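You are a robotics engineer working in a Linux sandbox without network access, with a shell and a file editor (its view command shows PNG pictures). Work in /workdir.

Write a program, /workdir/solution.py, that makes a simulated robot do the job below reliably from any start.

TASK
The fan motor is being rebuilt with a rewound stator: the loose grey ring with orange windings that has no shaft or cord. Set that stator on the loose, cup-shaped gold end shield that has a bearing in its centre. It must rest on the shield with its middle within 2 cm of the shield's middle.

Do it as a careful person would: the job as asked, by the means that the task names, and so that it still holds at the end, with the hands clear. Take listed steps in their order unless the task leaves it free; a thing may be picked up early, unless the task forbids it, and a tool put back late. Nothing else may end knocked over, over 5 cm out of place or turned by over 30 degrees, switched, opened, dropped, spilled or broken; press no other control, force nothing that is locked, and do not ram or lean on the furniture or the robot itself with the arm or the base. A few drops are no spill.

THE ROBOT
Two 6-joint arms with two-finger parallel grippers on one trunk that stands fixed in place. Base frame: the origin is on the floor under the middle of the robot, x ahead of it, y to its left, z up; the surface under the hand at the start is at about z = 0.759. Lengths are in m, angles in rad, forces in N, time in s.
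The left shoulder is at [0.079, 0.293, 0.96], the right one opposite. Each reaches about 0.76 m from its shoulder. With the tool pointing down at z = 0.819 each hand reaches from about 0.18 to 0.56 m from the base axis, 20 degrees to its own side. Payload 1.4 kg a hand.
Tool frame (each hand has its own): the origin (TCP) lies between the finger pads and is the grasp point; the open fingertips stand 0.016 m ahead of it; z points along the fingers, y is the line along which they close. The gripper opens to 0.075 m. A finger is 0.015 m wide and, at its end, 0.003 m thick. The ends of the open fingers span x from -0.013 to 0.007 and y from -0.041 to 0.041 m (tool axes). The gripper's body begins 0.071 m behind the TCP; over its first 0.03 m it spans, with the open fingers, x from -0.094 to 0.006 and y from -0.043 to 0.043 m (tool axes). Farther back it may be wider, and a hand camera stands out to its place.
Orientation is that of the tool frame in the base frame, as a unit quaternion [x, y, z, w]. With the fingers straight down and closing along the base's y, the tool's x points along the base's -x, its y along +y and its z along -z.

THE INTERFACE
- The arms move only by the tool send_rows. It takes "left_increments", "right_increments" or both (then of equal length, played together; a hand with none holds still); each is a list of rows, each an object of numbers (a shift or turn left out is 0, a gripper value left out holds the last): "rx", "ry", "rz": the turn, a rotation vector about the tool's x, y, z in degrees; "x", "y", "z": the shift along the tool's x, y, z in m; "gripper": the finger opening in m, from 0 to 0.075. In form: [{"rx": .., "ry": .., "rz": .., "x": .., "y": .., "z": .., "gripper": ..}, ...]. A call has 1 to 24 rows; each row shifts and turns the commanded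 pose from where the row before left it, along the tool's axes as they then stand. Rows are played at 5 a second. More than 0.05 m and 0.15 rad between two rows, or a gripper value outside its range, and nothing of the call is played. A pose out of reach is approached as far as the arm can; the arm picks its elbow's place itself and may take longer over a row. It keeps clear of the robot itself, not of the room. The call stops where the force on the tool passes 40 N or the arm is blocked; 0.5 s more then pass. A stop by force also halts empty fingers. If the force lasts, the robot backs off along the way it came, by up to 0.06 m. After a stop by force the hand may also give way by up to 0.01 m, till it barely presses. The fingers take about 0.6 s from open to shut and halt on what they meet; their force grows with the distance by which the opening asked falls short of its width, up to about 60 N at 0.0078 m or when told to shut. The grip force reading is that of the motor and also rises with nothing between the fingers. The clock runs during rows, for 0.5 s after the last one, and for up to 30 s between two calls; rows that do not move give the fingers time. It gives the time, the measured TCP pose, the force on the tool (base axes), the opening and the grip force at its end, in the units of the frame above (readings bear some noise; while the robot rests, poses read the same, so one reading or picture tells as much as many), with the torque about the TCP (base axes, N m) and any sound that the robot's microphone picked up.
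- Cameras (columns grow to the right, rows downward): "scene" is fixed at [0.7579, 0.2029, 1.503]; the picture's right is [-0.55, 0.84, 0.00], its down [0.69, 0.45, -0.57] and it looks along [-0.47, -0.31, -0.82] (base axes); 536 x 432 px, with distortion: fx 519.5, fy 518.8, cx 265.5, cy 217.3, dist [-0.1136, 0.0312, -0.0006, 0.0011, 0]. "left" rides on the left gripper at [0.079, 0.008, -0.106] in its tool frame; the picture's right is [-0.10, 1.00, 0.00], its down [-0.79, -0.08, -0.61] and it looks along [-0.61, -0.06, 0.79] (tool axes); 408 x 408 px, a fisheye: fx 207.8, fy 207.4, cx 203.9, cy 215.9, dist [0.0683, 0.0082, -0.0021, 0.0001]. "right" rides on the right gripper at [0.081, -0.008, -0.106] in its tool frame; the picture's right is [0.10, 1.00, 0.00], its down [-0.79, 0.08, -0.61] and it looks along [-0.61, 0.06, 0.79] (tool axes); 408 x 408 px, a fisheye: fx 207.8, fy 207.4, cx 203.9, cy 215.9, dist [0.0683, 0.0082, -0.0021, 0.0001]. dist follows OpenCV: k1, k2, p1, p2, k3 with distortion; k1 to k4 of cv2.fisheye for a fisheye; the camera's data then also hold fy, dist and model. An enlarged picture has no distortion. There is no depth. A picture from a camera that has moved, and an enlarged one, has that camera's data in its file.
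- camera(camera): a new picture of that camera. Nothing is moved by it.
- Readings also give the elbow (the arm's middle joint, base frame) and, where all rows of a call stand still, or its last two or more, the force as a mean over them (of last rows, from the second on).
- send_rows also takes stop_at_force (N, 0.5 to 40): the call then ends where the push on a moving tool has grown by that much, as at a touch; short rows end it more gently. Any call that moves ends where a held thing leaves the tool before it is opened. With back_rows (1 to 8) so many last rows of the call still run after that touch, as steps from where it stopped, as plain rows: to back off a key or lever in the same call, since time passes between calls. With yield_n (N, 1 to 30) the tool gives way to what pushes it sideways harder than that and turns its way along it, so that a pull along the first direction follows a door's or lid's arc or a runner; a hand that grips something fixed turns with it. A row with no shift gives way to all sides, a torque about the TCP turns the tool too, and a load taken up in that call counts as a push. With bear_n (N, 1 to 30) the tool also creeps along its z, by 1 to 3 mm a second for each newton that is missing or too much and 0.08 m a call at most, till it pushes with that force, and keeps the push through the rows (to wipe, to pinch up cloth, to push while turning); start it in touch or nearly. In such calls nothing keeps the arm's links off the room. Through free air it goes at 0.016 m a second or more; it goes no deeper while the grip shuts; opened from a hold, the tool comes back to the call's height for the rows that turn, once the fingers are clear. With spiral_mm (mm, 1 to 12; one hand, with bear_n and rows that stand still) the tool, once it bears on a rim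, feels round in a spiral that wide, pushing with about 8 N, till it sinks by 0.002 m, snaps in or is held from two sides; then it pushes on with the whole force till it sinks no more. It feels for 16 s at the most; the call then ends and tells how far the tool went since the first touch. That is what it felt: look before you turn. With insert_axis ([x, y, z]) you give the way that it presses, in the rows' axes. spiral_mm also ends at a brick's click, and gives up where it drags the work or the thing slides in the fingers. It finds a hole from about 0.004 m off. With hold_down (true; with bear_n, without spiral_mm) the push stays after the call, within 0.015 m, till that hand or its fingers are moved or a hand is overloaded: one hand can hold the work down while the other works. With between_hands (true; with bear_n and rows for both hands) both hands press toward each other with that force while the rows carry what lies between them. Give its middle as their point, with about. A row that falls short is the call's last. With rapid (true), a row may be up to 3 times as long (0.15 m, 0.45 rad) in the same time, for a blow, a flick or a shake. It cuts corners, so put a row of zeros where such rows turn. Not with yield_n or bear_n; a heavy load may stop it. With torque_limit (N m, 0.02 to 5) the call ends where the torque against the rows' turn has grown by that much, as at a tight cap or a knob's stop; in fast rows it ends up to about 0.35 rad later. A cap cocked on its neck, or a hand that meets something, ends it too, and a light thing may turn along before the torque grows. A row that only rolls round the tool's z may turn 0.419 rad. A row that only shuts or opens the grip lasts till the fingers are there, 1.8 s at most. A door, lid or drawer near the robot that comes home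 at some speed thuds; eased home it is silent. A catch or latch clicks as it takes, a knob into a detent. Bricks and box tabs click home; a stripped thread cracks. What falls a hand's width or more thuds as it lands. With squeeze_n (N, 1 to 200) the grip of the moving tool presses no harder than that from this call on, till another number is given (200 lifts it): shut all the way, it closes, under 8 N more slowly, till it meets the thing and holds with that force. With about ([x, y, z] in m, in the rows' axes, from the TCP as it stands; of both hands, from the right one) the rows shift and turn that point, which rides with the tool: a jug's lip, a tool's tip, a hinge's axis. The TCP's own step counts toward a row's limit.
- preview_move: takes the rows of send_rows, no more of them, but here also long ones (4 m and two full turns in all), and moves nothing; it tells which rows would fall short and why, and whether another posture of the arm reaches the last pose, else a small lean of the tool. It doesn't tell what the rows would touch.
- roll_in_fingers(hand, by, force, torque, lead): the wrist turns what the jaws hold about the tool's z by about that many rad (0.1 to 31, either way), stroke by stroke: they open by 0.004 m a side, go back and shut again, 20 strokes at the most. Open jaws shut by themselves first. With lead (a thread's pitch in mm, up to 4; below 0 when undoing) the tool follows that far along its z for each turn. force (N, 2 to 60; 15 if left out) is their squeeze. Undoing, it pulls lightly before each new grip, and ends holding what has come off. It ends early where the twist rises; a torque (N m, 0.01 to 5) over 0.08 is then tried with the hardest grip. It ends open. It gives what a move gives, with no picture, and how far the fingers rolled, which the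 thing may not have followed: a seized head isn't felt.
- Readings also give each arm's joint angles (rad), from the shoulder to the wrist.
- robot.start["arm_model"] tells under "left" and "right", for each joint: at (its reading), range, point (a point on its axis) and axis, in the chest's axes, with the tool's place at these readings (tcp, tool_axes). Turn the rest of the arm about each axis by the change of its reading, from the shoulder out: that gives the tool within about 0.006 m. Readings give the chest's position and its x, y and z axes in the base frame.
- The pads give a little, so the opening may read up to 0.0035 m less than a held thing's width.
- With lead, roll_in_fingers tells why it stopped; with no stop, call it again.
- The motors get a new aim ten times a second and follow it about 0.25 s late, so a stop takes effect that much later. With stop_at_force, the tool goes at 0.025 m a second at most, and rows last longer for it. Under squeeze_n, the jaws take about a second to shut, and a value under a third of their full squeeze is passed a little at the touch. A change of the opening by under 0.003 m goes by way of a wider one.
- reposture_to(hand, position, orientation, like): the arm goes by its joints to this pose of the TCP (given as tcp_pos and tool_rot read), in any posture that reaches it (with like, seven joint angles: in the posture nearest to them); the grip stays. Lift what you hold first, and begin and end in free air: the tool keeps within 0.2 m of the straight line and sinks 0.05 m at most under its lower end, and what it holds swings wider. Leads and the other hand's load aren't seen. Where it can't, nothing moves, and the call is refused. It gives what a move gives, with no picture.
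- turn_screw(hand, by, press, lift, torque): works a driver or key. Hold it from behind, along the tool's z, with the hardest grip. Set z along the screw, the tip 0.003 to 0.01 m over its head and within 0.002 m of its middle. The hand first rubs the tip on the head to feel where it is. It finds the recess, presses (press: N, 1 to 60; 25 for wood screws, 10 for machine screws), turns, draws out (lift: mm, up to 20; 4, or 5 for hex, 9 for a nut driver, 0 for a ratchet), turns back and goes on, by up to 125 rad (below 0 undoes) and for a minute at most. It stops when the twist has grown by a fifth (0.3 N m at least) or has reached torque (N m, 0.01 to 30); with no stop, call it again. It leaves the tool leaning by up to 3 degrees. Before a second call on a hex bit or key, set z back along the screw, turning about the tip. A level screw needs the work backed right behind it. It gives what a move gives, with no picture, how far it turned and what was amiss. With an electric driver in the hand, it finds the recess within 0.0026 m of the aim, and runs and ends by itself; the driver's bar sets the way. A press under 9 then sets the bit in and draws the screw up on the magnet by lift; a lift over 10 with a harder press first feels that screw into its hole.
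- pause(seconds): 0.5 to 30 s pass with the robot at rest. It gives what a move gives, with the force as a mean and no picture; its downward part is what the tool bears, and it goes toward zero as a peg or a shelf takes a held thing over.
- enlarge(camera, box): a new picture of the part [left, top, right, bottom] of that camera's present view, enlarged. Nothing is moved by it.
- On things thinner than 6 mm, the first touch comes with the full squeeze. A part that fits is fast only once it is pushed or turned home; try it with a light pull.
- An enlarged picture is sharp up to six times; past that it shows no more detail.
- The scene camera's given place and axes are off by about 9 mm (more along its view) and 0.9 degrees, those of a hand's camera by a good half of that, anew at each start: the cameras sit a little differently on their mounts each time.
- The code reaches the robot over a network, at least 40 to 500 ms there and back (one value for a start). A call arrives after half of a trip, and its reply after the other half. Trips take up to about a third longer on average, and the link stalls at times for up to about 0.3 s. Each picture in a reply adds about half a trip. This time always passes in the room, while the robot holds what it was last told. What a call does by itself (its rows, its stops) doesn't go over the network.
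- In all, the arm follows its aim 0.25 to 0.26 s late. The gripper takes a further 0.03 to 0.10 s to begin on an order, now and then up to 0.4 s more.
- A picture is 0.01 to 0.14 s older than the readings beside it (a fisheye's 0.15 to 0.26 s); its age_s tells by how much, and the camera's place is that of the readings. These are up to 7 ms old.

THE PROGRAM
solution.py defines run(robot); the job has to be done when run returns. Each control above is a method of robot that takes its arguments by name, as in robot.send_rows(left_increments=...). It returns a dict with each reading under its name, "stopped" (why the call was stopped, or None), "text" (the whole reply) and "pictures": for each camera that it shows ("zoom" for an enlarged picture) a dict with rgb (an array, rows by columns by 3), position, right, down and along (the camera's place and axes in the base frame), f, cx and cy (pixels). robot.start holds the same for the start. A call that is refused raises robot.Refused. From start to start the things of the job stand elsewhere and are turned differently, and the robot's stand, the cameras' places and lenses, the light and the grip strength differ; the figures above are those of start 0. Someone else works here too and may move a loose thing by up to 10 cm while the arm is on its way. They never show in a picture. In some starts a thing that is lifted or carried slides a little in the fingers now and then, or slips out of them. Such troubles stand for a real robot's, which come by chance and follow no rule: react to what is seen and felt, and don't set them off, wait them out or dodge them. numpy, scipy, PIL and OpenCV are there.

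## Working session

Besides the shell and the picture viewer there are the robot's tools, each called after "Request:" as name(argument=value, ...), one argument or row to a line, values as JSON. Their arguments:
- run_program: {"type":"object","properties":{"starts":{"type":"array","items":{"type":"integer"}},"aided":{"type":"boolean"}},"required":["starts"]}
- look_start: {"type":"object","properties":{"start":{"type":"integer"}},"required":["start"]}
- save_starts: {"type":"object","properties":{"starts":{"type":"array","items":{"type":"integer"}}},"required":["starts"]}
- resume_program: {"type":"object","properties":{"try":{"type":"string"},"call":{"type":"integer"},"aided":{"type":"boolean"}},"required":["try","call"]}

Start 0 reads:
clock: 0.0
left_tcp_pos: [0.3535, 0.1759, 0.9619]
left_tool_rot: [-0.001, 1.0, -0.005, 0.002]
left_wrist_force: [-0.1, -0.3, -0.1]
left_ft_torque: [0.03, 0.01, 0.03]
left_opening: 0.0749
left_gripper_force: 0.1
left_joint angles: [0.349, 0.332, 0.0, 1.508, 1.295, 1.562, 0.349]
left_elbow: [0.1587, 0.2627, 1.2113]
right_tcp_pos: [0.3052, -0.1321, 1.0126]
right_tool_rot: [-0.002, 1.0, 0.004, -0.001]
right_wrist_force: [0.2, 0.3, 0.1]
right_ft_torque: [0.04, 0.01, -0.01]
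right_opening: 0.0749
right_gripper_force: 0.1
right_joint angles: [0.524, 0.248, 0.0, 1.417, 1.475, 1.564, 0.52]
right_elbow: [0.1338, -0.2589, 1.2153]
chest position: [-0.0, -0.0, 0.9599]
chest axes: [[1.0, 0.0, 0.0], [0.0, 1.0, 0.0], [0.0, 0.0, 1.0]]
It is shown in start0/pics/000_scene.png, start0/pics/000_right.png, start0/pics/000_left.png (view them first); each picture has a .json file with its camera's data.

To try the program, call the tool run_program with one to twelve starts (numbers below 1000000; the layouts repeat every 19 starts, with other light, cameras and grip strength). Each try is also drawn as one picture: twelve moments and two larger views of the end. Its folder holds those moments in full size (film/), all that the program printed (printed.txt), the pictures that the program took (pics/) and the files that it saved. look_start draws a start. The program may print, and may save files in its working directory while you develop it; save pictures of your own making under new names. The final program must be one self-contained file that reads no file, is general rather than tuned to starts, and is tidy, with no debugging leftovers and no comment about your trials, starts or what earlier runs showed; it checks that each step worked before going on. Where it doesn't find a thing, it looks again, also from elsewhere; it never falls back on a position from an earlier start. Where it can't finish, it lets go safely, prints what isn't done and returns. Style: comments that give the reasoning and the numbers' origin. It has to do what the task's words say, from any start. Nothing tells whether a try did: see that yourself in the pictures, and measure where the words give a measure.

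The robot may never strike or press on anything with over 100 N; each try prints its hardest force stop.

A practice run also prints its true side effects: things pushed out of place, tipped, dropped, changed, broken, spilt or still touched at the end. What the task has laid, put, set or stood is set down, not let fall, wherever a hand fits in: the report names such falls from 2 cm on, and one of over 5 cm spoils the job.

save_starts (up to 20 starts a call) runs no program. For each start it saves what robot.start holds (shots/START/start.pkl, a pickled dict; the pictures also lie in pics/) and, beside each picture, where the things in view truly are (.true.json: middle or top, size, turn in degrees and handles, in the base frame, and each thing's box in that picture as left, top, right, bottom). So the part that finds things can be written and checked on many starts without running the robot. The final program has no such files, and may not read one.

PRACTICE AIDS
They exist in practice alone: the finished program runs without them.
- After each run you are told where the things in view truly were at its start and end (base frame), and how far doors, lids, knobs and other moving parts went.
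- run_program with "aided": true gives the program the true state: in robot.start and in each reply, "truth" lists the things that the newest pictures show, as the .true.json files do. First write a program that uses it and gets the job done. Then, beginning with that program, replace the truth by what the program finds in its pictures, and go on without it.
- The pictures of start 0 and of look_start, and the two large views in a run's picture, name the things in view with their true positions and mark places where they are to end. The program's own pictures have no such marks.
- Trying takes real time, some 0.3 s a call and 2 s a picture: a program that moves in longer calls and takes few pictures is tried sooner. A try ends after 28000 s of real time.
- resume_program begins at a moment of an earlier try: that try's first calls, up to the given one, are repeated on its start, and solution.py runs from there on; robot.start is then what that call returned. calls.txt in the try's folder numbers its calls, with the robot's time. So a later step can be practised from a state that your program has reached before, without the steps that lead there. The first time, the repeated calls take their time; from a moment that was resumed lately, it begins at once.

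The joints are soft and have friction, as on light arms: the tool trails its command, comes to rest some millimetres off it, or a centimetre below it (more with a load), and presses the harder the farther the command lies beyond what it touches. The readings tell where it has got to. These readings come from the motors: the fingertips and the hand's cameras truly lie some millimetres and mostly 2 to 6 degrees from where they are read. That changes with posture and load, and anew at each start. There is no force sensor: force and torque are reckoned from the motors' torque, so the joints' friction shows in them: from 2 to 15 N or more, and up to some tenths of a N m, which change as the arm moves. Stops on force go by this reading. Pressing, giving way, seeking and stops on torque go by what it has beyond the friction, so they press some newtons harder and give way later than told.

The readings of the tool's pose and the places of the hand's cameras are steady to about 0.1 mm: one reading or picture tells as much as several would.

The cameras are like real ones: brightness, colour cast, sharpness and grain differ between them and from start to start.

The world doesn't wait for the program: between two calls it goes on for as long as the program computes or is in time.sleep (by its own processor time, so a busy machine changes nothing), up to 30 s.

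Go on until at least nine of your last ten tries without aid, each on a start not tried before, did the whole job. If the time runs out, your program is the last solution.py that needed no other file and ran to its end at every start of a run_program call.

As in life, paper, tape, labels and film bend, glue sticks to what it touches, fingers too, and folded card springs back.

```bash
cd /workdir; ls -laR . | head -50; for f in start0/pics/*.json; do echo $f; cat $f; echo; done; nproc; free -g; python3 -c "import cv2, scipy, numpy; print(cv2.__version__, scipy.__version__, numpy.__version__)"; pip list 2>/dev/null
```

```text
.:
total 16
drwxr-xr-x  4 agent agent 4096 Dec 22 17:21 .
drwxr-xr-x 22 root  root  4096 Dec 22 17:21 ..
drwxr-xr-x  2 agent agent 4096 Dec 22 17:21 pics
drwxr-xr-x  3 agent agent 4096 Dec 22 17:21 start0

./pics:
total 8
drwxr-xr-x 2 agent agent 4096 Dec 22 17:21 .
drwxr-xr-x 4 agent agent 4096 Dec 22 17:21 ..

./start0:
total 12
drwxr-xr-x 3 agent agent 4096 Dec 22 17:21 .
drwxr-xr-x 4 agent agent 4096 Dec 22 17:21 ..
drwxr-xr-x 2 agent agent 4096 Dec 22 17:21 pics

./start0/pics:
total 712
drwxr-xr-x 2 agent agent   4096 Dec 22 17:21 .
drwxr-xr-x 3 agent agent   4096 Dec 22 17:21 ..
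-rw-r--r-- 1 agent agent    274 Jan  1  1970 000_left.json
-rw-r--r-- 1 agent agent 211529 Jan  1  1970 000_left.png
-rw-r--r-- 1 agent agent    273 Jan  1  1970 000_right.json
-rw-r--r-- 1 agent agent 208456 Jan  1  1970 000_right.png
-rw-r--r-- 1 agent agent    276 Jan  1  1970 000_scene.json
-rw-r--r-- 1 agent agent 284996 Jan  1  1970 000_scene.png
start0/pics/000_left.json
{"position": [0.2736, 0.1848, 1.0682], "right": [0.0944, 0.9955, -0.009], "down": [0.7863, -0.0691, 0.6139], "along": [0.6106, -0.065, -0.7893], "f": 207.8, "cx": 203.9, "cy": 215.9, "fy": 207.4, "dist": [0.0683, 0.0082, -0.0021, 0.0001], "model": "fisheye", "age_s": 0.205}
start0/pics/000_right.json
{"position": [0.2254, -0.1403, 1.1182], "right": [-0.1025, 0.9947, 0.0071], "down": [0.7888, 0.0769, 0.61], "along": [0.6061, 0.0682, -0.7925], "f": 207.8, "cx": 203.9, "cy": 215.9, "fy": 207.4, "dist": [0.0683, 0.0082, -0.0021, 0.0001], "model": "fisheye", "age_s": 0.158}
start0/pics/000_scene.json
{"position": [0.7579, 0.2029, 1.503], "right": [-0.5491, 0.8358, 0.0], "down": [0.6893, 0.4528, -0.5656], "along": [-0.4727, -0.3105, -0.8247], "f": 519.5, "cx": 265.5, "cy": 217.3, "fy": 518.8, "dist": [-0.1136, 0.0312, -0.0006, 0.0011, 0], "model": "radial", "age_s": 0.036}
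2
               total        used        free      shared  buff/cache   available
Mem:               3           0           3           0           0           3
Swap:              0           0           0
4.12.0 1.16.1 2.3.5
```

View /workdir/start0/pics/000_scene.png

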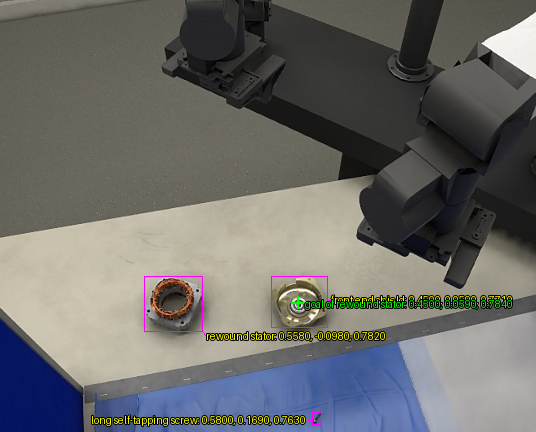

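View /workdir/start0/pics/000_right.png

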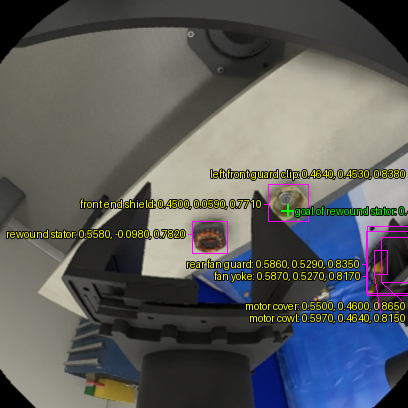

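View /workdir/start0/pics/000_left.png

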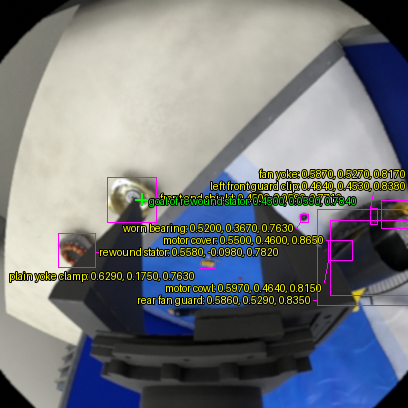

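Request:
save_starts(
  starts=[0,1,2,3,4,5,6,7,8,9,10,11,12,13,14,15,16,17,18],
)

```text
shots/0: start.pkl, pics/000_scene.true.json, pics/000_right.true.json, pics/000_left.true.json
shots/1: start.pkl, pics/000_scene.true.json, pics/000_right.true.json, pics/000_left.true.json
shots/2: start.pkl, pics/000_scene.true.json, pics/000_right.true.json, pics/000_left.true.json
shots/3: start.pkl, pics/000_scene.true.json, pics/000_right.true.json, pics/000_left.true.json
shots/4: start.pkl, pics/000_scene.true.json, pics/000_right.true.json, pics/000_left.true.json
shots/5: start.pkl, pics/000_scene.true.json, pics/000_right.true.json, pics/000_left.true.json
shots/6: start.pkl, pics/000_scene.true.json, pics/000_right.true.json, pics/000_left.true.json
shots/7: start.pkl, pics/000_scene.true.json, pics/000_right.true.json, pics/000_left.true.json
shots/8: start.pkl, pics/000_scene.true.json, pics/000_right.true.json, pics/000_left.true.json
shots/9: start.pkl, pics/000_scene.true.json, pics/000_right.true.json, pics/000_left.true.json
shots/10: start.pkl, pics/000_scene.true.json, pics/000_right.true.json, pics/000_left.true.json
shots/11: start.pkl, pics/000_scene.true.json, pics/000_right.true.json, pics/000_left.true.json
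shots/12: start.pkl, pics/000_scene.true.json, pics/000_right.true.json, pics/000_left.true.json
shots/13: start.pkl, pics/000_scene.true.json, pics/000_right.true.json, pics/000_left.true.json
shots/14: start.pkl, pics/000_scene.true.json, pics/000_right.true.json, pics/000_left.true.json
shots/15: start.pkl, pics/000_scene.true.json, pics/000_right.true.json, pics/000_left.true.json
shots/16: start.pkl, pics/000_scene.true.json, pics/000_right.true.json, pics/000_left.true.json
shots/17: start.pkl, pics/000_scene.true.json, pics/000_right.true.json, pics/000_left.true.json
shots/18: start.pkl, pics/000_scene.true.json, pics/000_right.true.json, pics/000_left.true.json
```

```bash
cd /workdir; ls shots/0 shots/0/pics; cat shots/0/pics/000_scene.true.json; echo; cat shots/0/pics/000_left.true.json; python3 -c "
import pickle
s=pickle.load(open('shots/0/start.pkl','rb'))
for k,v in s.items():
    if k=='pictures':
        for c,p in v.items(): print(c,{a:(b if a!='rgb' else b.shape) for a,b in p.items()})
    else: print(k,repr(v))
"
```

```text
shots/0:
pics
start.pkl

shots/0/pics:
000_left.json
000_left.png
000_left.true.json
000_right.json
000_right.png
000_right.true.json
000_scene.json
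000_scene.png
000_scene.true.json
{"time_s": 0.0, "things": [{"name": "rewound stator", "centre": [0.558, -0.098, 0.782], "size": [0.073, 0.073, 0.046], "yaw": 14.0, "tilt": 0, "foot_top_z": [0.759, 0.805], "box": [144, 276, 202, 331]}, {"name": "front end shield", "centre": [0.45, 0.059, 0.771], "size": [0.071, 0.071, 0.024], "yaw": 143.0, "tilt": 0, "foot_top_z": [0.759, 0.783], "box": [271, 276, 327, 327]}, {"name": "long self-tapping screw", "centre": [0.58, 0.169, 0.763], "size": [0.007, 0.007, 0.02], "yaw": -109.0, "tilt": 84, "foot_top_z": [0.757, 0.768], "box": [312, 412, 321, 424]}, {"name": "worn bearing", "centre": [0.52, 0.367, 0.763], "size": [0.016, 0.016, 0.006], "yaw": -45.0, "tilt": 0, "foot_top_z": [0.76, 0.766]}, {"name": "left front guard clip", "centre": [0.464, 0.453, 0.838], "handles": [[0.458, 0.45, 0.836]], "moves": "turns", "axis": [0.51, -0.83, -0.23], "pivot": [0.475, 0.458, 0.843], "now": 90.0, "shut_open": [0.0, 90.0]}, {"name": "plain yoke clamp", "centre": [0.629, 0.175, 0.763], "size": [0.027, 0.014, 0.007], "yaw": 67.0, "tilt": 0, "foot_top_z": [0.76, 0.767]}, {"name": "motor cover", "centre": [0.55, 0.46, 0.865], "size": [0.099, 0.099, 0.134], "yaw": 42.0, "tilt": 103, "foot_top_z": [0.785, 0.946]}, {"name": "motor cowl", "centre": [0.597, 0.464, 0.815], "size": [0.097, 0.097, 0.022], "yaw": -50.0, "tilt": 10, "foot_top_z": [0.794, 0.836]}, {"name": "rear fan guard", "centre": [0.586, 0.529, 0.835], "size": [0.267, 0.277, 0.05], "yaw": -44.0, "tilt": 14, "foot_top_z": [0.765, 0.904]}, {"name": "fan yoke", "centre": [0.587, 0.527, 0.817], "size": [0.305, 0.027, 0.126], "yaw": -7.0, "tilt": 42, "foot_top_z": [0.751, 0.883]}]}
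{"time_s": 0.0, "things": [{"name": "rewound stator", "centre": [0.558, -0.098, 0.782], "size": [0.073, 0.073, 0.046], "yaw": 14.0, "tilt": 0, "foot_top_z": [0.759, 0.805], "box": [58, 233, 95, 267]}, {"name": "front end shield", "centre": [0.45, 0.059, 0.771], "size": [0.071, 0.071, 0.024], "yaw": 143.0, "tilt": 0, "foot_top_z": [0.759, 0.783], "box": [107, 177, 156, 222]}, {"name": "long self-tapping screw", "centre": [0.58, 0.169, 0.763], "size": [0.007, 0.007, 0.02], "yaw": -109.0, "tilt": 84, "foot_top_z": [0.757, 0.768]}, {"name": "worn bearing", "centre": [0.52, 0.367, 0.763], "size": [0.016, 0.016, 0.006], "yaw": -45.0, "tilt": 0, "foot_top_z": [0.76, 0.766], "box": [300, 214, 308, 222]}, {"name": "left front guard clip", "centre": [0.464, 0.453, 0.838], "handles": [[0.458, 0.45, 0.836]], "moves": "turns", "axis": [0.51, -0.83, -0.23], "pivot": [0.475, 0.458, 0.843], "now": 90.0, "shut_open": [0.0, 90.0], "box": [370, 208, 377, 224]}, {"name": "plain yoke clamp", "centre": [0.629, 0.175, 0.763], "size": [0.027, 0.014, 0.007], "yaw": 67.0, "tilt": 0, "foot_top_z": [0.76, 0.767], "box": [201, 259, 215, 268]}, {"name": "motor cover", "centre": [0.55, 0.46, 0.865], "size": [0.099, 0.099, 0.134], "yaw": 42.0, "tilt": 103, "foot_top_z": [0.785, 0.946], "box": [330, 220, 412, 295]}, {"name": "motor cowl", "centre": [0.597, 0.464, 0.815], "size": [0.097, 0.097, 0.022], "yaw": -50.0, "tilt": 10, "foot_top_z": [0.794, 0.836], "box": [328, 240, 352, 260]}, {"name": "rear fan guard", "centre": [0.586, 0.529, 0.835], "size": [0.267, 0.277, 0.05], "yaw": -44.0, "tilt": 14, "foot_top_z": [0.765, 0.904], "box": [317, 209, 439, 305]}, {"name": "fan yoke", "centre": [0.587, 0.527, 0.817], "size": [0.305, 0.027, 0.126], "yaw": -7.0, "tilt": 42, "foot_top_z": [0.751, 0.883], "box":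 [381, 200, 421, 228]}]}stopped None
text 'clock: 0.0\nleft_tcp_pos: [0.3535, 0.1759, 0.9619]\nleft_tool_rot: [-0.001, 1.0, -0.005, 0.002]\nleft_wrist_force: [-0.1, -0.3, -0.1]\nleft_ft_torque: [0.03, 0.01, 0.03]\nleft_opening: 0.0749\nleft_gripper_force: 0.1\nleft_joint angles: [0.349, 0.332, 0.0, 1.508, 1.295, 1.562, 0.349]\nleft_elbow: [0.1587, 0.2627, 1.2113]\nright_tcp_pos: [0.3052, -0.1321, 1.0126]\nright_tool_rot: [-0.002, 1.0, 0.004, -0.001]\nright_wrist_force: [0.2, 0.3, 0.1]\nright_ft_torque: [0.04, 0.01, -0.01]\nright_opening: 0.0749\nright_gripper_force: 0.1\nright_joint angles: [0.524, 0.248, 0.0, 1.417, 1.475, 1.564, 0.52]\nright_elbow: [0.1338, -0.2589, 1.2153]\nchest position: [-0.0, -0.0, 0.9599]\nchest axes: [[1.0, 0.0, 0.0], [0.0, 1.0, 0.0], [0.0, 0.0, 1.0]]'
clock 0.0
left_tcp_pos [0.3535, 0.1759, 0.9619]
left_tool_rot [-0.001, 1.0, -0.005, 0.002]
left_wrist_force [-0.1, -0.3, -0.1]
left_ft_torque [0.03, 0.01, 0.03]
left_opening 0.0749
left_gripper_force 0.1
left_joint angles [0.349, 0.332, 0.0, 1.508, 1.295, 1.562, 0.349]
left_elbow [0.1587, 0.2627, 1.2113]
right_tcp_pos [0.3052, -0.1321, 1.0126]
right_tool_rot [-0.002, 1.0, 0.004, -0.001]
right_wrist_force [0.2, 0.3, 0.1]
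right_ft_torque [0.04, 0.01, -0.01]
right_opening 0.0749
right_gripper_force 0.1
right_joint angles [0.524, 0.248, 0.0, 1.417, 1.475, 1.564, 0.52]
right_elbow [0.1338, -0.2589, 1.2153]
chest position [-0.0, -0.0, 0.9599]
chest axes [[1.0, 0.0, 0.0], [0.0, 1.0, 0.0], [0.0, 0.0, 1.0]]
scene {'position': array([0.7579, 0.2029, 1.503 ]), 'right': array([-0.5491,  0.8358,  0.    ]), 'down': array([ 0.6893,  0.4528, -0.5656]), 'along': array([-0.4727, -0.3105, -0.8247]), 'f': 519.5, 'cx': 265.5, 'cy': 217.3, 'fy': 518.8, 'dist': array([-0.1136,  0.0312, -0.0006,  0.0011,  0.    ]), 'model': 'radial', 'age_s': 0.036, 'rgb': (432, 536, 3)}
right {'position': array([ 0.2254, -0.1403,  1.1182]), 'right': array([-0.1025,  0.9947,  0.0071]), 'down': array([0.7888, 0.0769, 0.61  ]), 'along': array([ 0.6061,  0.0682, -0.7925]), 'f': 207.8, 'cx': 203.9, 'cy': 215.9, 'fy': 207.4, 'dist': array([ 0.0683,  0.0082, -0.0021,  0.0001]), 'model': 'fisheye', 'age_s': 0.158, 'rgb': (408, 408, 3)}
left {'position': array([0.2736, 0.1848, 1.0682]), 'right': array([ 0.0944,  0.9955, -0.009 ]), 'down': array([ 0.7863, -0.0691,  0.6139]), 'along': array([ 0.6106, -0.065 , -0.7893]), 'f': 207.8, 'cx': 203.9, 'cy': 215.9, 'fy': 207.4, 'dist': array([ 0.0683,  0.0082, -0.0021,  0.0001]), 'model': 'fisheye', 'age_s': 0.205, 'rgb': (408, 408, 3)}
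arm_model {'left': {'at': [0.34819, 0.33179, 0.0, 1.50814, 1.29573, 1.56242, 0.34941], 'range': [[-2.58309, 3.01942], [-1.53589, 2.05949], [0.0, 0.0], [0.03491, 3.05433], [-1.53589, 1.53589], [0.03491, 3.10669], [-2.05949, 2.05949]], 'point': [[0.06, 0.3, -0.0409], [0.0788, 0.2932, 0.0], [0.0788, 0.2932, 0.0], [0.1596, 0.2638, 0.2496], [0.3966, 0.1778, 0.2423], [0.4342, 0.1642, 0.1685], [0.3971, 0.1773, 0.133]], 'axis': [[0.0, 0.0, -1.0], [0.3413, 0.94, 0.0], [0.0, 0.0, 0.0], [0.3413, 0.94, 0.0], [0.3413, 0.94, 0.0], [0.9399, -0.3413, 0.006], [-0.0028, 0.0098, 0.9999]], 'slides': [False, False, False, False, False, False, False], 'tcp': [0.3535, 0.1759, 0.0019], 'tool_axes': [[-1.0, -0.0011, -0.0028], [-0.0011, 1.0, -0.0098], [0.0028, -0.0098, -0.9999]]}, 'right': {'at': [0.52308, 0.24731, 0.0, 1.41721, 1.47568, 1.56416, 0.51976], 'range': [[-2.58309, 3.01942], [-1.53589, 2.05949], [0.0, 0.0], [0.03491, 3.05433], [-1.53589, 1.53589], [0.03491, 3.10669], [-2.05949, 2.05949]], 'point': [[0.06, -0.3, -0.0409], [0.0773, -0.29, 0.0], [0.0773, -0.29, 0.0], [0.1333, -0.2577, 0.256], [0.3494, -0.133, 0.2928], [0.3838, -0.1133, 0.2189], [0.3495, -0.1328, 0.1835]], 'axis': [[0.0, 0.0, 1.0], [-0.4996, 0.8663, 0.0], [0.0, 0.0, 0.0], [-0.4996, 0.8663, 0.0], [-0.4996, 0.8663, 0.0], [-0.8663, -0.4996, -0.0016], [-0.002, 0.0066, -1.0]], 'slides': [False, False, False, False, False, False, False], 'tcp': [0.3052, -0.1321, 0.0526], 'tool_axes': [[-1.0, -0.0033, 0.002], [-0.0033, 1.0, 0.0066], [-0.002, 0.0066, -1.0]]}}
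```

```bash
cd /workdir; mkdir -p dev; cat > dev/sheet.py <<'E'
import pickle,numpy as np,cv2,json
ims=[]
for i in range(19):
    s=pickle.load(open(f'shots/{i}/start.pkl','rb'))
    im=s['pictures']['scene']['rgb'][:,:,::-1].copy()
    im=cv2.resize(im,(536,432))
    cv2.putText(im,str(i),(5,25),0,1,(0,0,255),2)
    ims.append(im)
    T={}
    for c in ('scene','left','right'):
        t=json.load(open(f'shots/{i}/pics/000_{c}.true.json'))
        print(i,c,t if 0 else '',end=' ')
    print(s['pictures']['scene']['rgb'].shape,s['pictures']['scene']['position'],s['left_tcp_pos'],s['right_tcp_pos'])
ims.append(ims[0]*0)
cv2.imwrite('dev/a.png',np.vstack([np.hstack(ims[r*3:r*3+3]) for r in range(3)]))
ims.append(ims[0]*0)
cv2.imwrite('dev/b.png',np.vstack([np.hstack(ims[9+r*3:9+r*3+3]) for r in range(4)]))
E
python3 dev/sheet.py
```

```text
0 scene  0 left  0 right  (432, 536, 3) [0.7579 0.2029 1.503 ] [0.3535, 0.1759, 0.9619] [0.3052, -0.1321, 1.0126]
1 scene  1 left  1 right  (432, 536, 3) [-0.071  -0.7262  1.3363] [0.2673, -0.0474, 0.9635] [0.3191, -0.329, 0.9616]
2 scene  2 left  2 right  (432, 536, 3) [ 0.8996 -0.3912  1.3932] [0.347, 0.19, 0.9616] [0.3076, -0.1229, 0.9616]
3 scene  3 left  3 right  (432, 536, 3) [0.829  0.3164 1.3777] [0.3185, 0.0986, 0.9624] [0.253, -0.4743, 0.9604]
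4 scene  4 left  4 right  (432, 536, 3) [-0.2871 -0.5399  1.3958] [0.2711, -0.0178, 0.963] [0.3236, -0.3581, 0.9955]
5 scene  5 left  5 right  (432, 536, 3) [-0.0379 -0.6454  1.4329] [0.2687, -0.0403, 0.9641] [0.2734, -0.3291, 0.9611]
6 scene  6 left  6 right  (432, 536, 3) [-0.0965 -1.0563  1.5814] [0.2668, -0.0456, 0.9617] [0.2918, -0.362, 0.9957]
7 scene  7 left  7 right  (432, 536, 3) [ 0.6895 -0.4134  1.3693] [0.2704, -0.0288, 0.9634] [0.2813, -0.3148, 1.0202]
8 scene  8 left  8 right  (432, 536, 3) [ 0.8259 -0.0512  1.4047] [0.2696, -0.0383, 0.963] [0.2519, -0.3012, 1.0268]
9 scene  9 left  9 right  (432, 536, 3) [0.7626 0.0388 1.341 ] [0.273, -0.0208, 0.963] [0.256, -0.3349, 0.9606]
10 scene  10 left  10 right  (432, 536, 3) [ 0.9636 -0.2822  1.3157] [0.3247, 0.0845, 0.9616] [0.2357, -0.4909, 1.0028]
11 scene  11 left  11 right  (432, 536, 3) [ 0.9169 -0.2735  1.3789] [0.3208, 0.0977, 0.9616] [0.3254, -0.2228, 0.9874]
12 scene  12 left  12 right  (432, 536, 3) [ 0.8457 -0.1321  1.5306] [0.3167, 0.1059, 0.9638] [0.312, -0.1159, 0.962]
13 scene  13 left  13 right  (432, 536, 3) [ 0.7784 -0.7906  1.7178] [0.3006, 0.1442, 1.013] [0.2686, -0.452, 1.0056]
14 scene  14 left  14 right  (432, 536, 3) [-0.2418 -0.5795  1.3564] [0.3103, 0.121, 0.9618] [0.2465, -0.4814, 0.9943]
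15 scene  15 left  15 right  (432, 536, 3) [ 0.7185 -0.3354  1.519 ] [0.3148, 0.1071, 0.9621] [0.3139, -0.2389, 0.9612]
16 scene  16 left  16 right  (432, 536, 3) [0.7752 0.4705 1.3725] [0.3398, 0.2005, 0.9616] [0.2833, -0.4285, 0.9587]
17 scene  17 left  17 right  (432, 536, 3) [ 0.8915 -0.2264  1.4864] [0.3144, 0.109, 0.9881] [0.2963, -0.1514, 1.0146]
18 scene  18 left  18 right  (432, 536, 3) [0.6855 0.3512 1.4588] [0.287, 0.169, 1.0245] [0.3136, -0.1167, 0.9614]
```

View /workdir/dev/a.png

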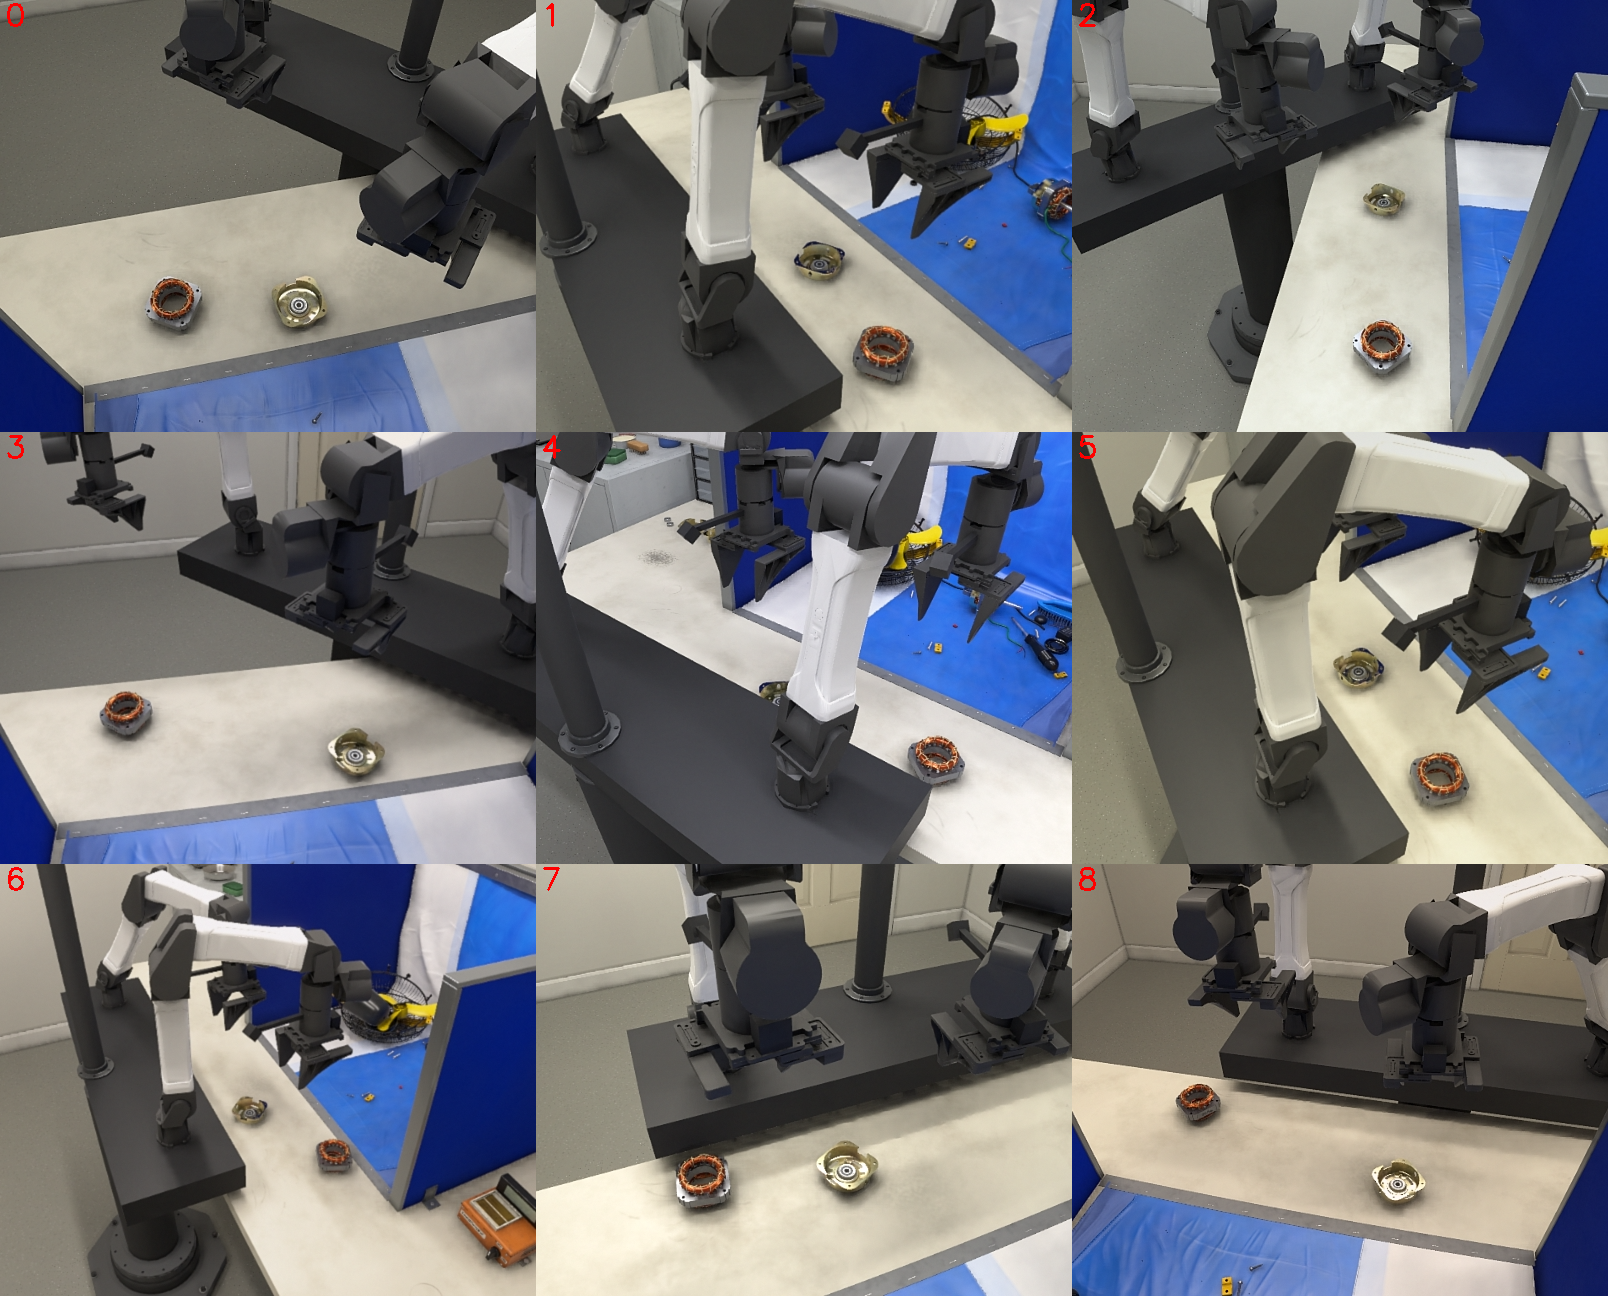

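View /workdir/dev/b.png

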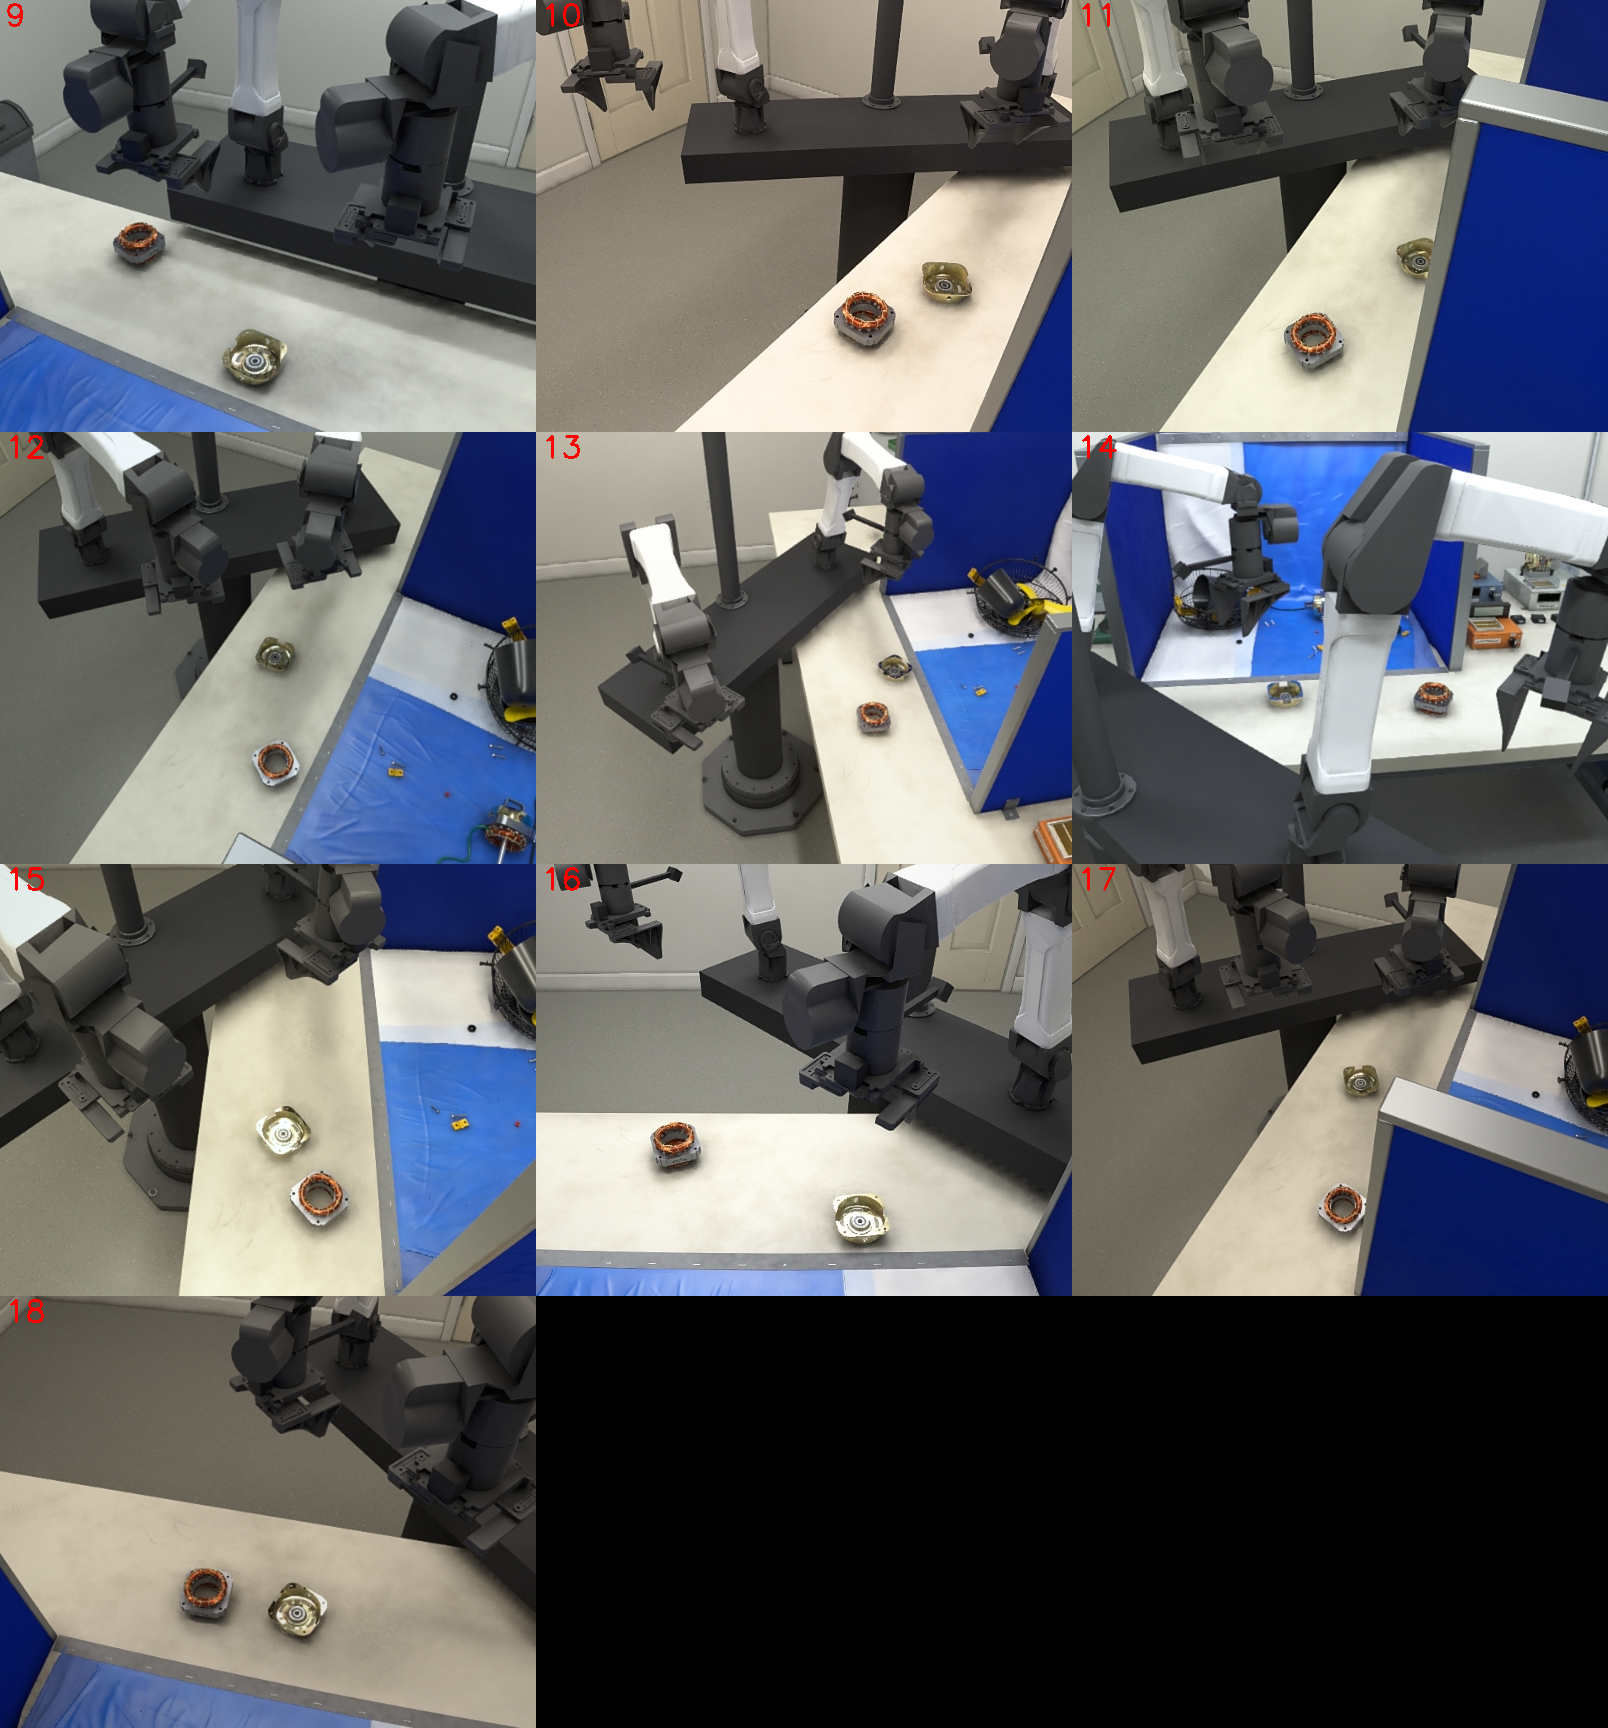

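```bash
cd /workdir; python3 -c "
import json
for i in range(19):
    T={}
    for c in ('scene','left','right'):
        for t in json.load(open(f'shots/{i}/pics/000_{c}.true.json'))['things']:
            T.setdefault(t['name'],t).setdefault('in',[])
            if 'box' in t: T[t['name']]['in'].append(c[0])
    a=T['rewound stator'];b=T['front end shield']
    print(i,a['centre'],a['size'],a['yaw'],a['in'],'|',b['centre'],b['yaw'],b['tilt'],b['in'],a['foot_top_z'])
    import numpy as np
    print('      ',[(n,t['centre']) for n,t in T.items() if t is not a and t is not b and min(np.linalg.norm(np.subtract(t['centre'],x['centre'])) for x in (a,b))<0.25], len(T))
    if i==18 or i==13: print(list(T))
"
```

```text
0 [0.558, -0.098, 0.782] [0.073, 0.073, 0.046] 14.0 ['s', 'l', 'r'] | [0.45, 0.059, 0.771] 143.0 0 ['s', 'l', 'r'] [0.759, 0.805]
       [('long self-tapping screw', [0.58, 0.169, 0.763]), ('plain yoke clamp', [0.629, 0.175, 0.763])] 10
1 [0.268, -0.387, 0.782] [0.073, 0.073, 0.046] 124.0 ['s', 'l', 'r'] | [0.309, -0.171, 0.771] -149.0 0 ['s', 'l', 'r'] [0.759, 0.805]
       [('long self-tapping screw', [0.529, -0.241, 0.763])] 10
2 [0.625, -0.107, 0.782] [0.073, 0.073, 0.046] 2.0 ['s', 'l', 'r'] | [0.359, 0.123, 0.771] -68.0 0 ['s', 'l', 'r'] [0.759, 0.805]
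       [] 8
3 [0.532, -0.202, 0.782] [0.073, 0.073, 0.046] 99.0 ['s', 'l', 'r'] | [0.369, 0.151, 0.771] 75.0 0 ['s', 'l', 'r'] [0.759, 0.805]
       [('long self-tapping screw', [0.58, 0.169, 0.763])] 7
4 [0.274, -0.399, 0.782] [0.073, 0.073, 0.046] 143.0 ['s', 'l', 'r'] | [0.248, -0.113, 0.771] 42.0 0 ['s', 'l', 'r'] [0.759, 0.805]
       [] 7
5 [0.272, -0.358, 0.782] [0.073, 0.073, 0.046] 74.0 ['s', 'l', 'r'] | [0.282, -0.109, 0.771] -175.0 0 ['s', 'l', 'r'] [0.759, 0.805]
       [] 6
6 [0.374, -0.421, 0.782] [0.073, 0.073, 0.046] -112.0 ['s', 'l', 'r'] | [0.27, -0.202, 0.771] 132.0 0 ['s', 'l', 'r'] [0.759, 0.805]
       [('plain yoke clamp', [0.568, -0.271, 0.763])] 3
7 [0.215, -0.377, 0.782] [0.073, 0.073, 0.046] 171.0 ['s', 'l', 'r'] | [0.259, -0.176, 0.771] -155.0 0 ['s', 'l', 'r'] [0.759, 0.805]
       [] 3
8 [0.232, -0.461, 0.782] [0.073, 0.073, 0.046] 142.0 ['s', 'l', 'r'] | [0.339, -0.056, 0.771] -50.0 0 ['s', 'l', 'r'] [0.759, 0.805]
       [] 5
9 [0.231, -0.455, 0.782] [0.073, 0.073, 0.046] 165.0 ['s', 'l', 'r'] | [0.363, -0.173, 0.771] -5.0 0 ['s', 'l', 'r'] [0.759, 0.805]
       [('plain yoke clamp', [0.568, -0.271, 0.763])] 3
10 [0.525, -0.15, 0.782] [0.073, 0.073, 0.046] -46.0 ['s', 'l', 'r'] | [0.457, -0.005, 0.771] -10.0 0 ['s', 'l', 'r'] [0.759, 0.805]
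       [] 5
11 [0.542, -0.175, 0.782] [0.073, 0.073, 0.046] -168.0 ['s', 'l', 'r'] | [0.448, 0.051, 0.771] -177.0 0 ['s', 'l', 'r'] [0.759, 0.805]
       [('plain yoke clamp', [0.629, 0.175, 0.763])] 6
12 [0.62, -0.037, 0.782] [0.073, 0.073, 0.046] 9.0 ['s', 'l', 'r'] | [0.39, 0.035, 0.771] 50.0 0 ['s', 'l', 'r'] [0.759, 0.805]
       [('motor screw', [0.687, 0.188, 0.763]), ('plain yoke clamp', [0.699, 0.175, 0.763])] 6
13 [0.456, -0.07, 0.782] [0.073, 0.073, 0.046] -48.0 ['s', 'l', 'r'] | [0.414, 0.11, 0.771] -16.0 0 ['s', 'l', 'r'] [0.759, 0.805]
       [('plain yoke clamp', [0.629, 0.175, 0.763])] 6
['rewound stator', 'front end shield', 'left front guard clip', 'worn bearing', 'plain yoke clamp', 'motor cover']
14 [0.575, -0.176, 0.782] [0.073, 0.073, 0.046] -75.0 ['s'] | [0.401, 0.084, 0.771] 141.0 0 ['s', 'l', 'r'] [0.759, 0.805]
       [('plain yoke clamp', [0.629, 0.175, 0.763])] 6
15 [0.561, -0.097, 0.782] [0.073, 0.073, 0.046] 175.0 ['s', 'l', 'r'] | [0.439, -0.056, 0.771] 83.0 0 ['s', 'l', 'r'] [0.759, 0.805]
       [] 8
16 [0.483, -0.083, 0.782] [0.073, 0.073, 0.046] 155.0 ['s', 'l', 'r'] | [0.38, 0.218, 0.771] -130.0 0 ['s', 'l', 'r'] [0.759, 0.805]
       [] 7
17 [0.619, -0.123, 0.782] [0.073, 0.073, 0.046] 120.0 ['s', 'r'] | [0.359, 0.016, 0.771] 76.0 0 ['s', 'l', 'r'] [0.759, 0.805]
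       [] 6
18 [0.547, -0.032, 0.782] [0.073, 0.073, 0.046] 139.0 ['s', 'l', 'r'] | [0.447, 0.065, 0.771] 24.0 0 ['s', 'l', 'r'] [0.759, 0.805]
       [] 4
['rewound stator', 'front end shield', 'left front guard clip', 'worn bearing']
```

```bash
cd /workdir; cat > dev/sheet2.py <<'E'
import pickle,numpy as np,cv2,json
ims=[]
for i in range(19):
    s=pickle.load(open(f'shots/{i}/start.pkl','rb'))
    im=s['pictures']['right']['rgb'][:,:,::-1].copy()
    cv2.putText(im,str(i),(5,25),0,1,(0,0,255),2)
    ims.append(im)
ims.append(ims[0]*0)
cv2.imwrite('dev/a.png',np.vstack([np.hstack(ims[r*4:r*4+4]) for r in range(5)]))
E
python3 dev/sheet2.py
cat > solution.py <<'E'
import numpy as np, pickle
def proj(p,X):
    d=np.asarray(X)-p['position']; x,y,z=d@p['right'],d@p['down'],d@p['along']
    x/=z;y/=z;r2=x*x+y*y;k=p['dist'];s=1+k[0]*r2+k[1]*r2*r2
    return p['cx']+p['f']*x*s,p['cy']+p['fy']*y*s
def run(robot):
    print(dir(robot))
    p=robot.start['pictures']['scene']
    for t in robot.start['truth'] if isinstance(robot.start['truth'],list) else robot.start['truth']['things']:
        print(t)
        if t['name'] in ('rewound stator','front end shield'):
            u,v=proj(p,t['centre'])
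            r=robot.enlarge(camera='scene',box=[int(u-45),int(v-45),int(u+45),int(v+45)])
            print({k:(v if k!='rgb' else v.shape) for k,v in r['pictures']['zoom'].items()}, r.keys(), r['text'])
E
```

```text
(no output)
```

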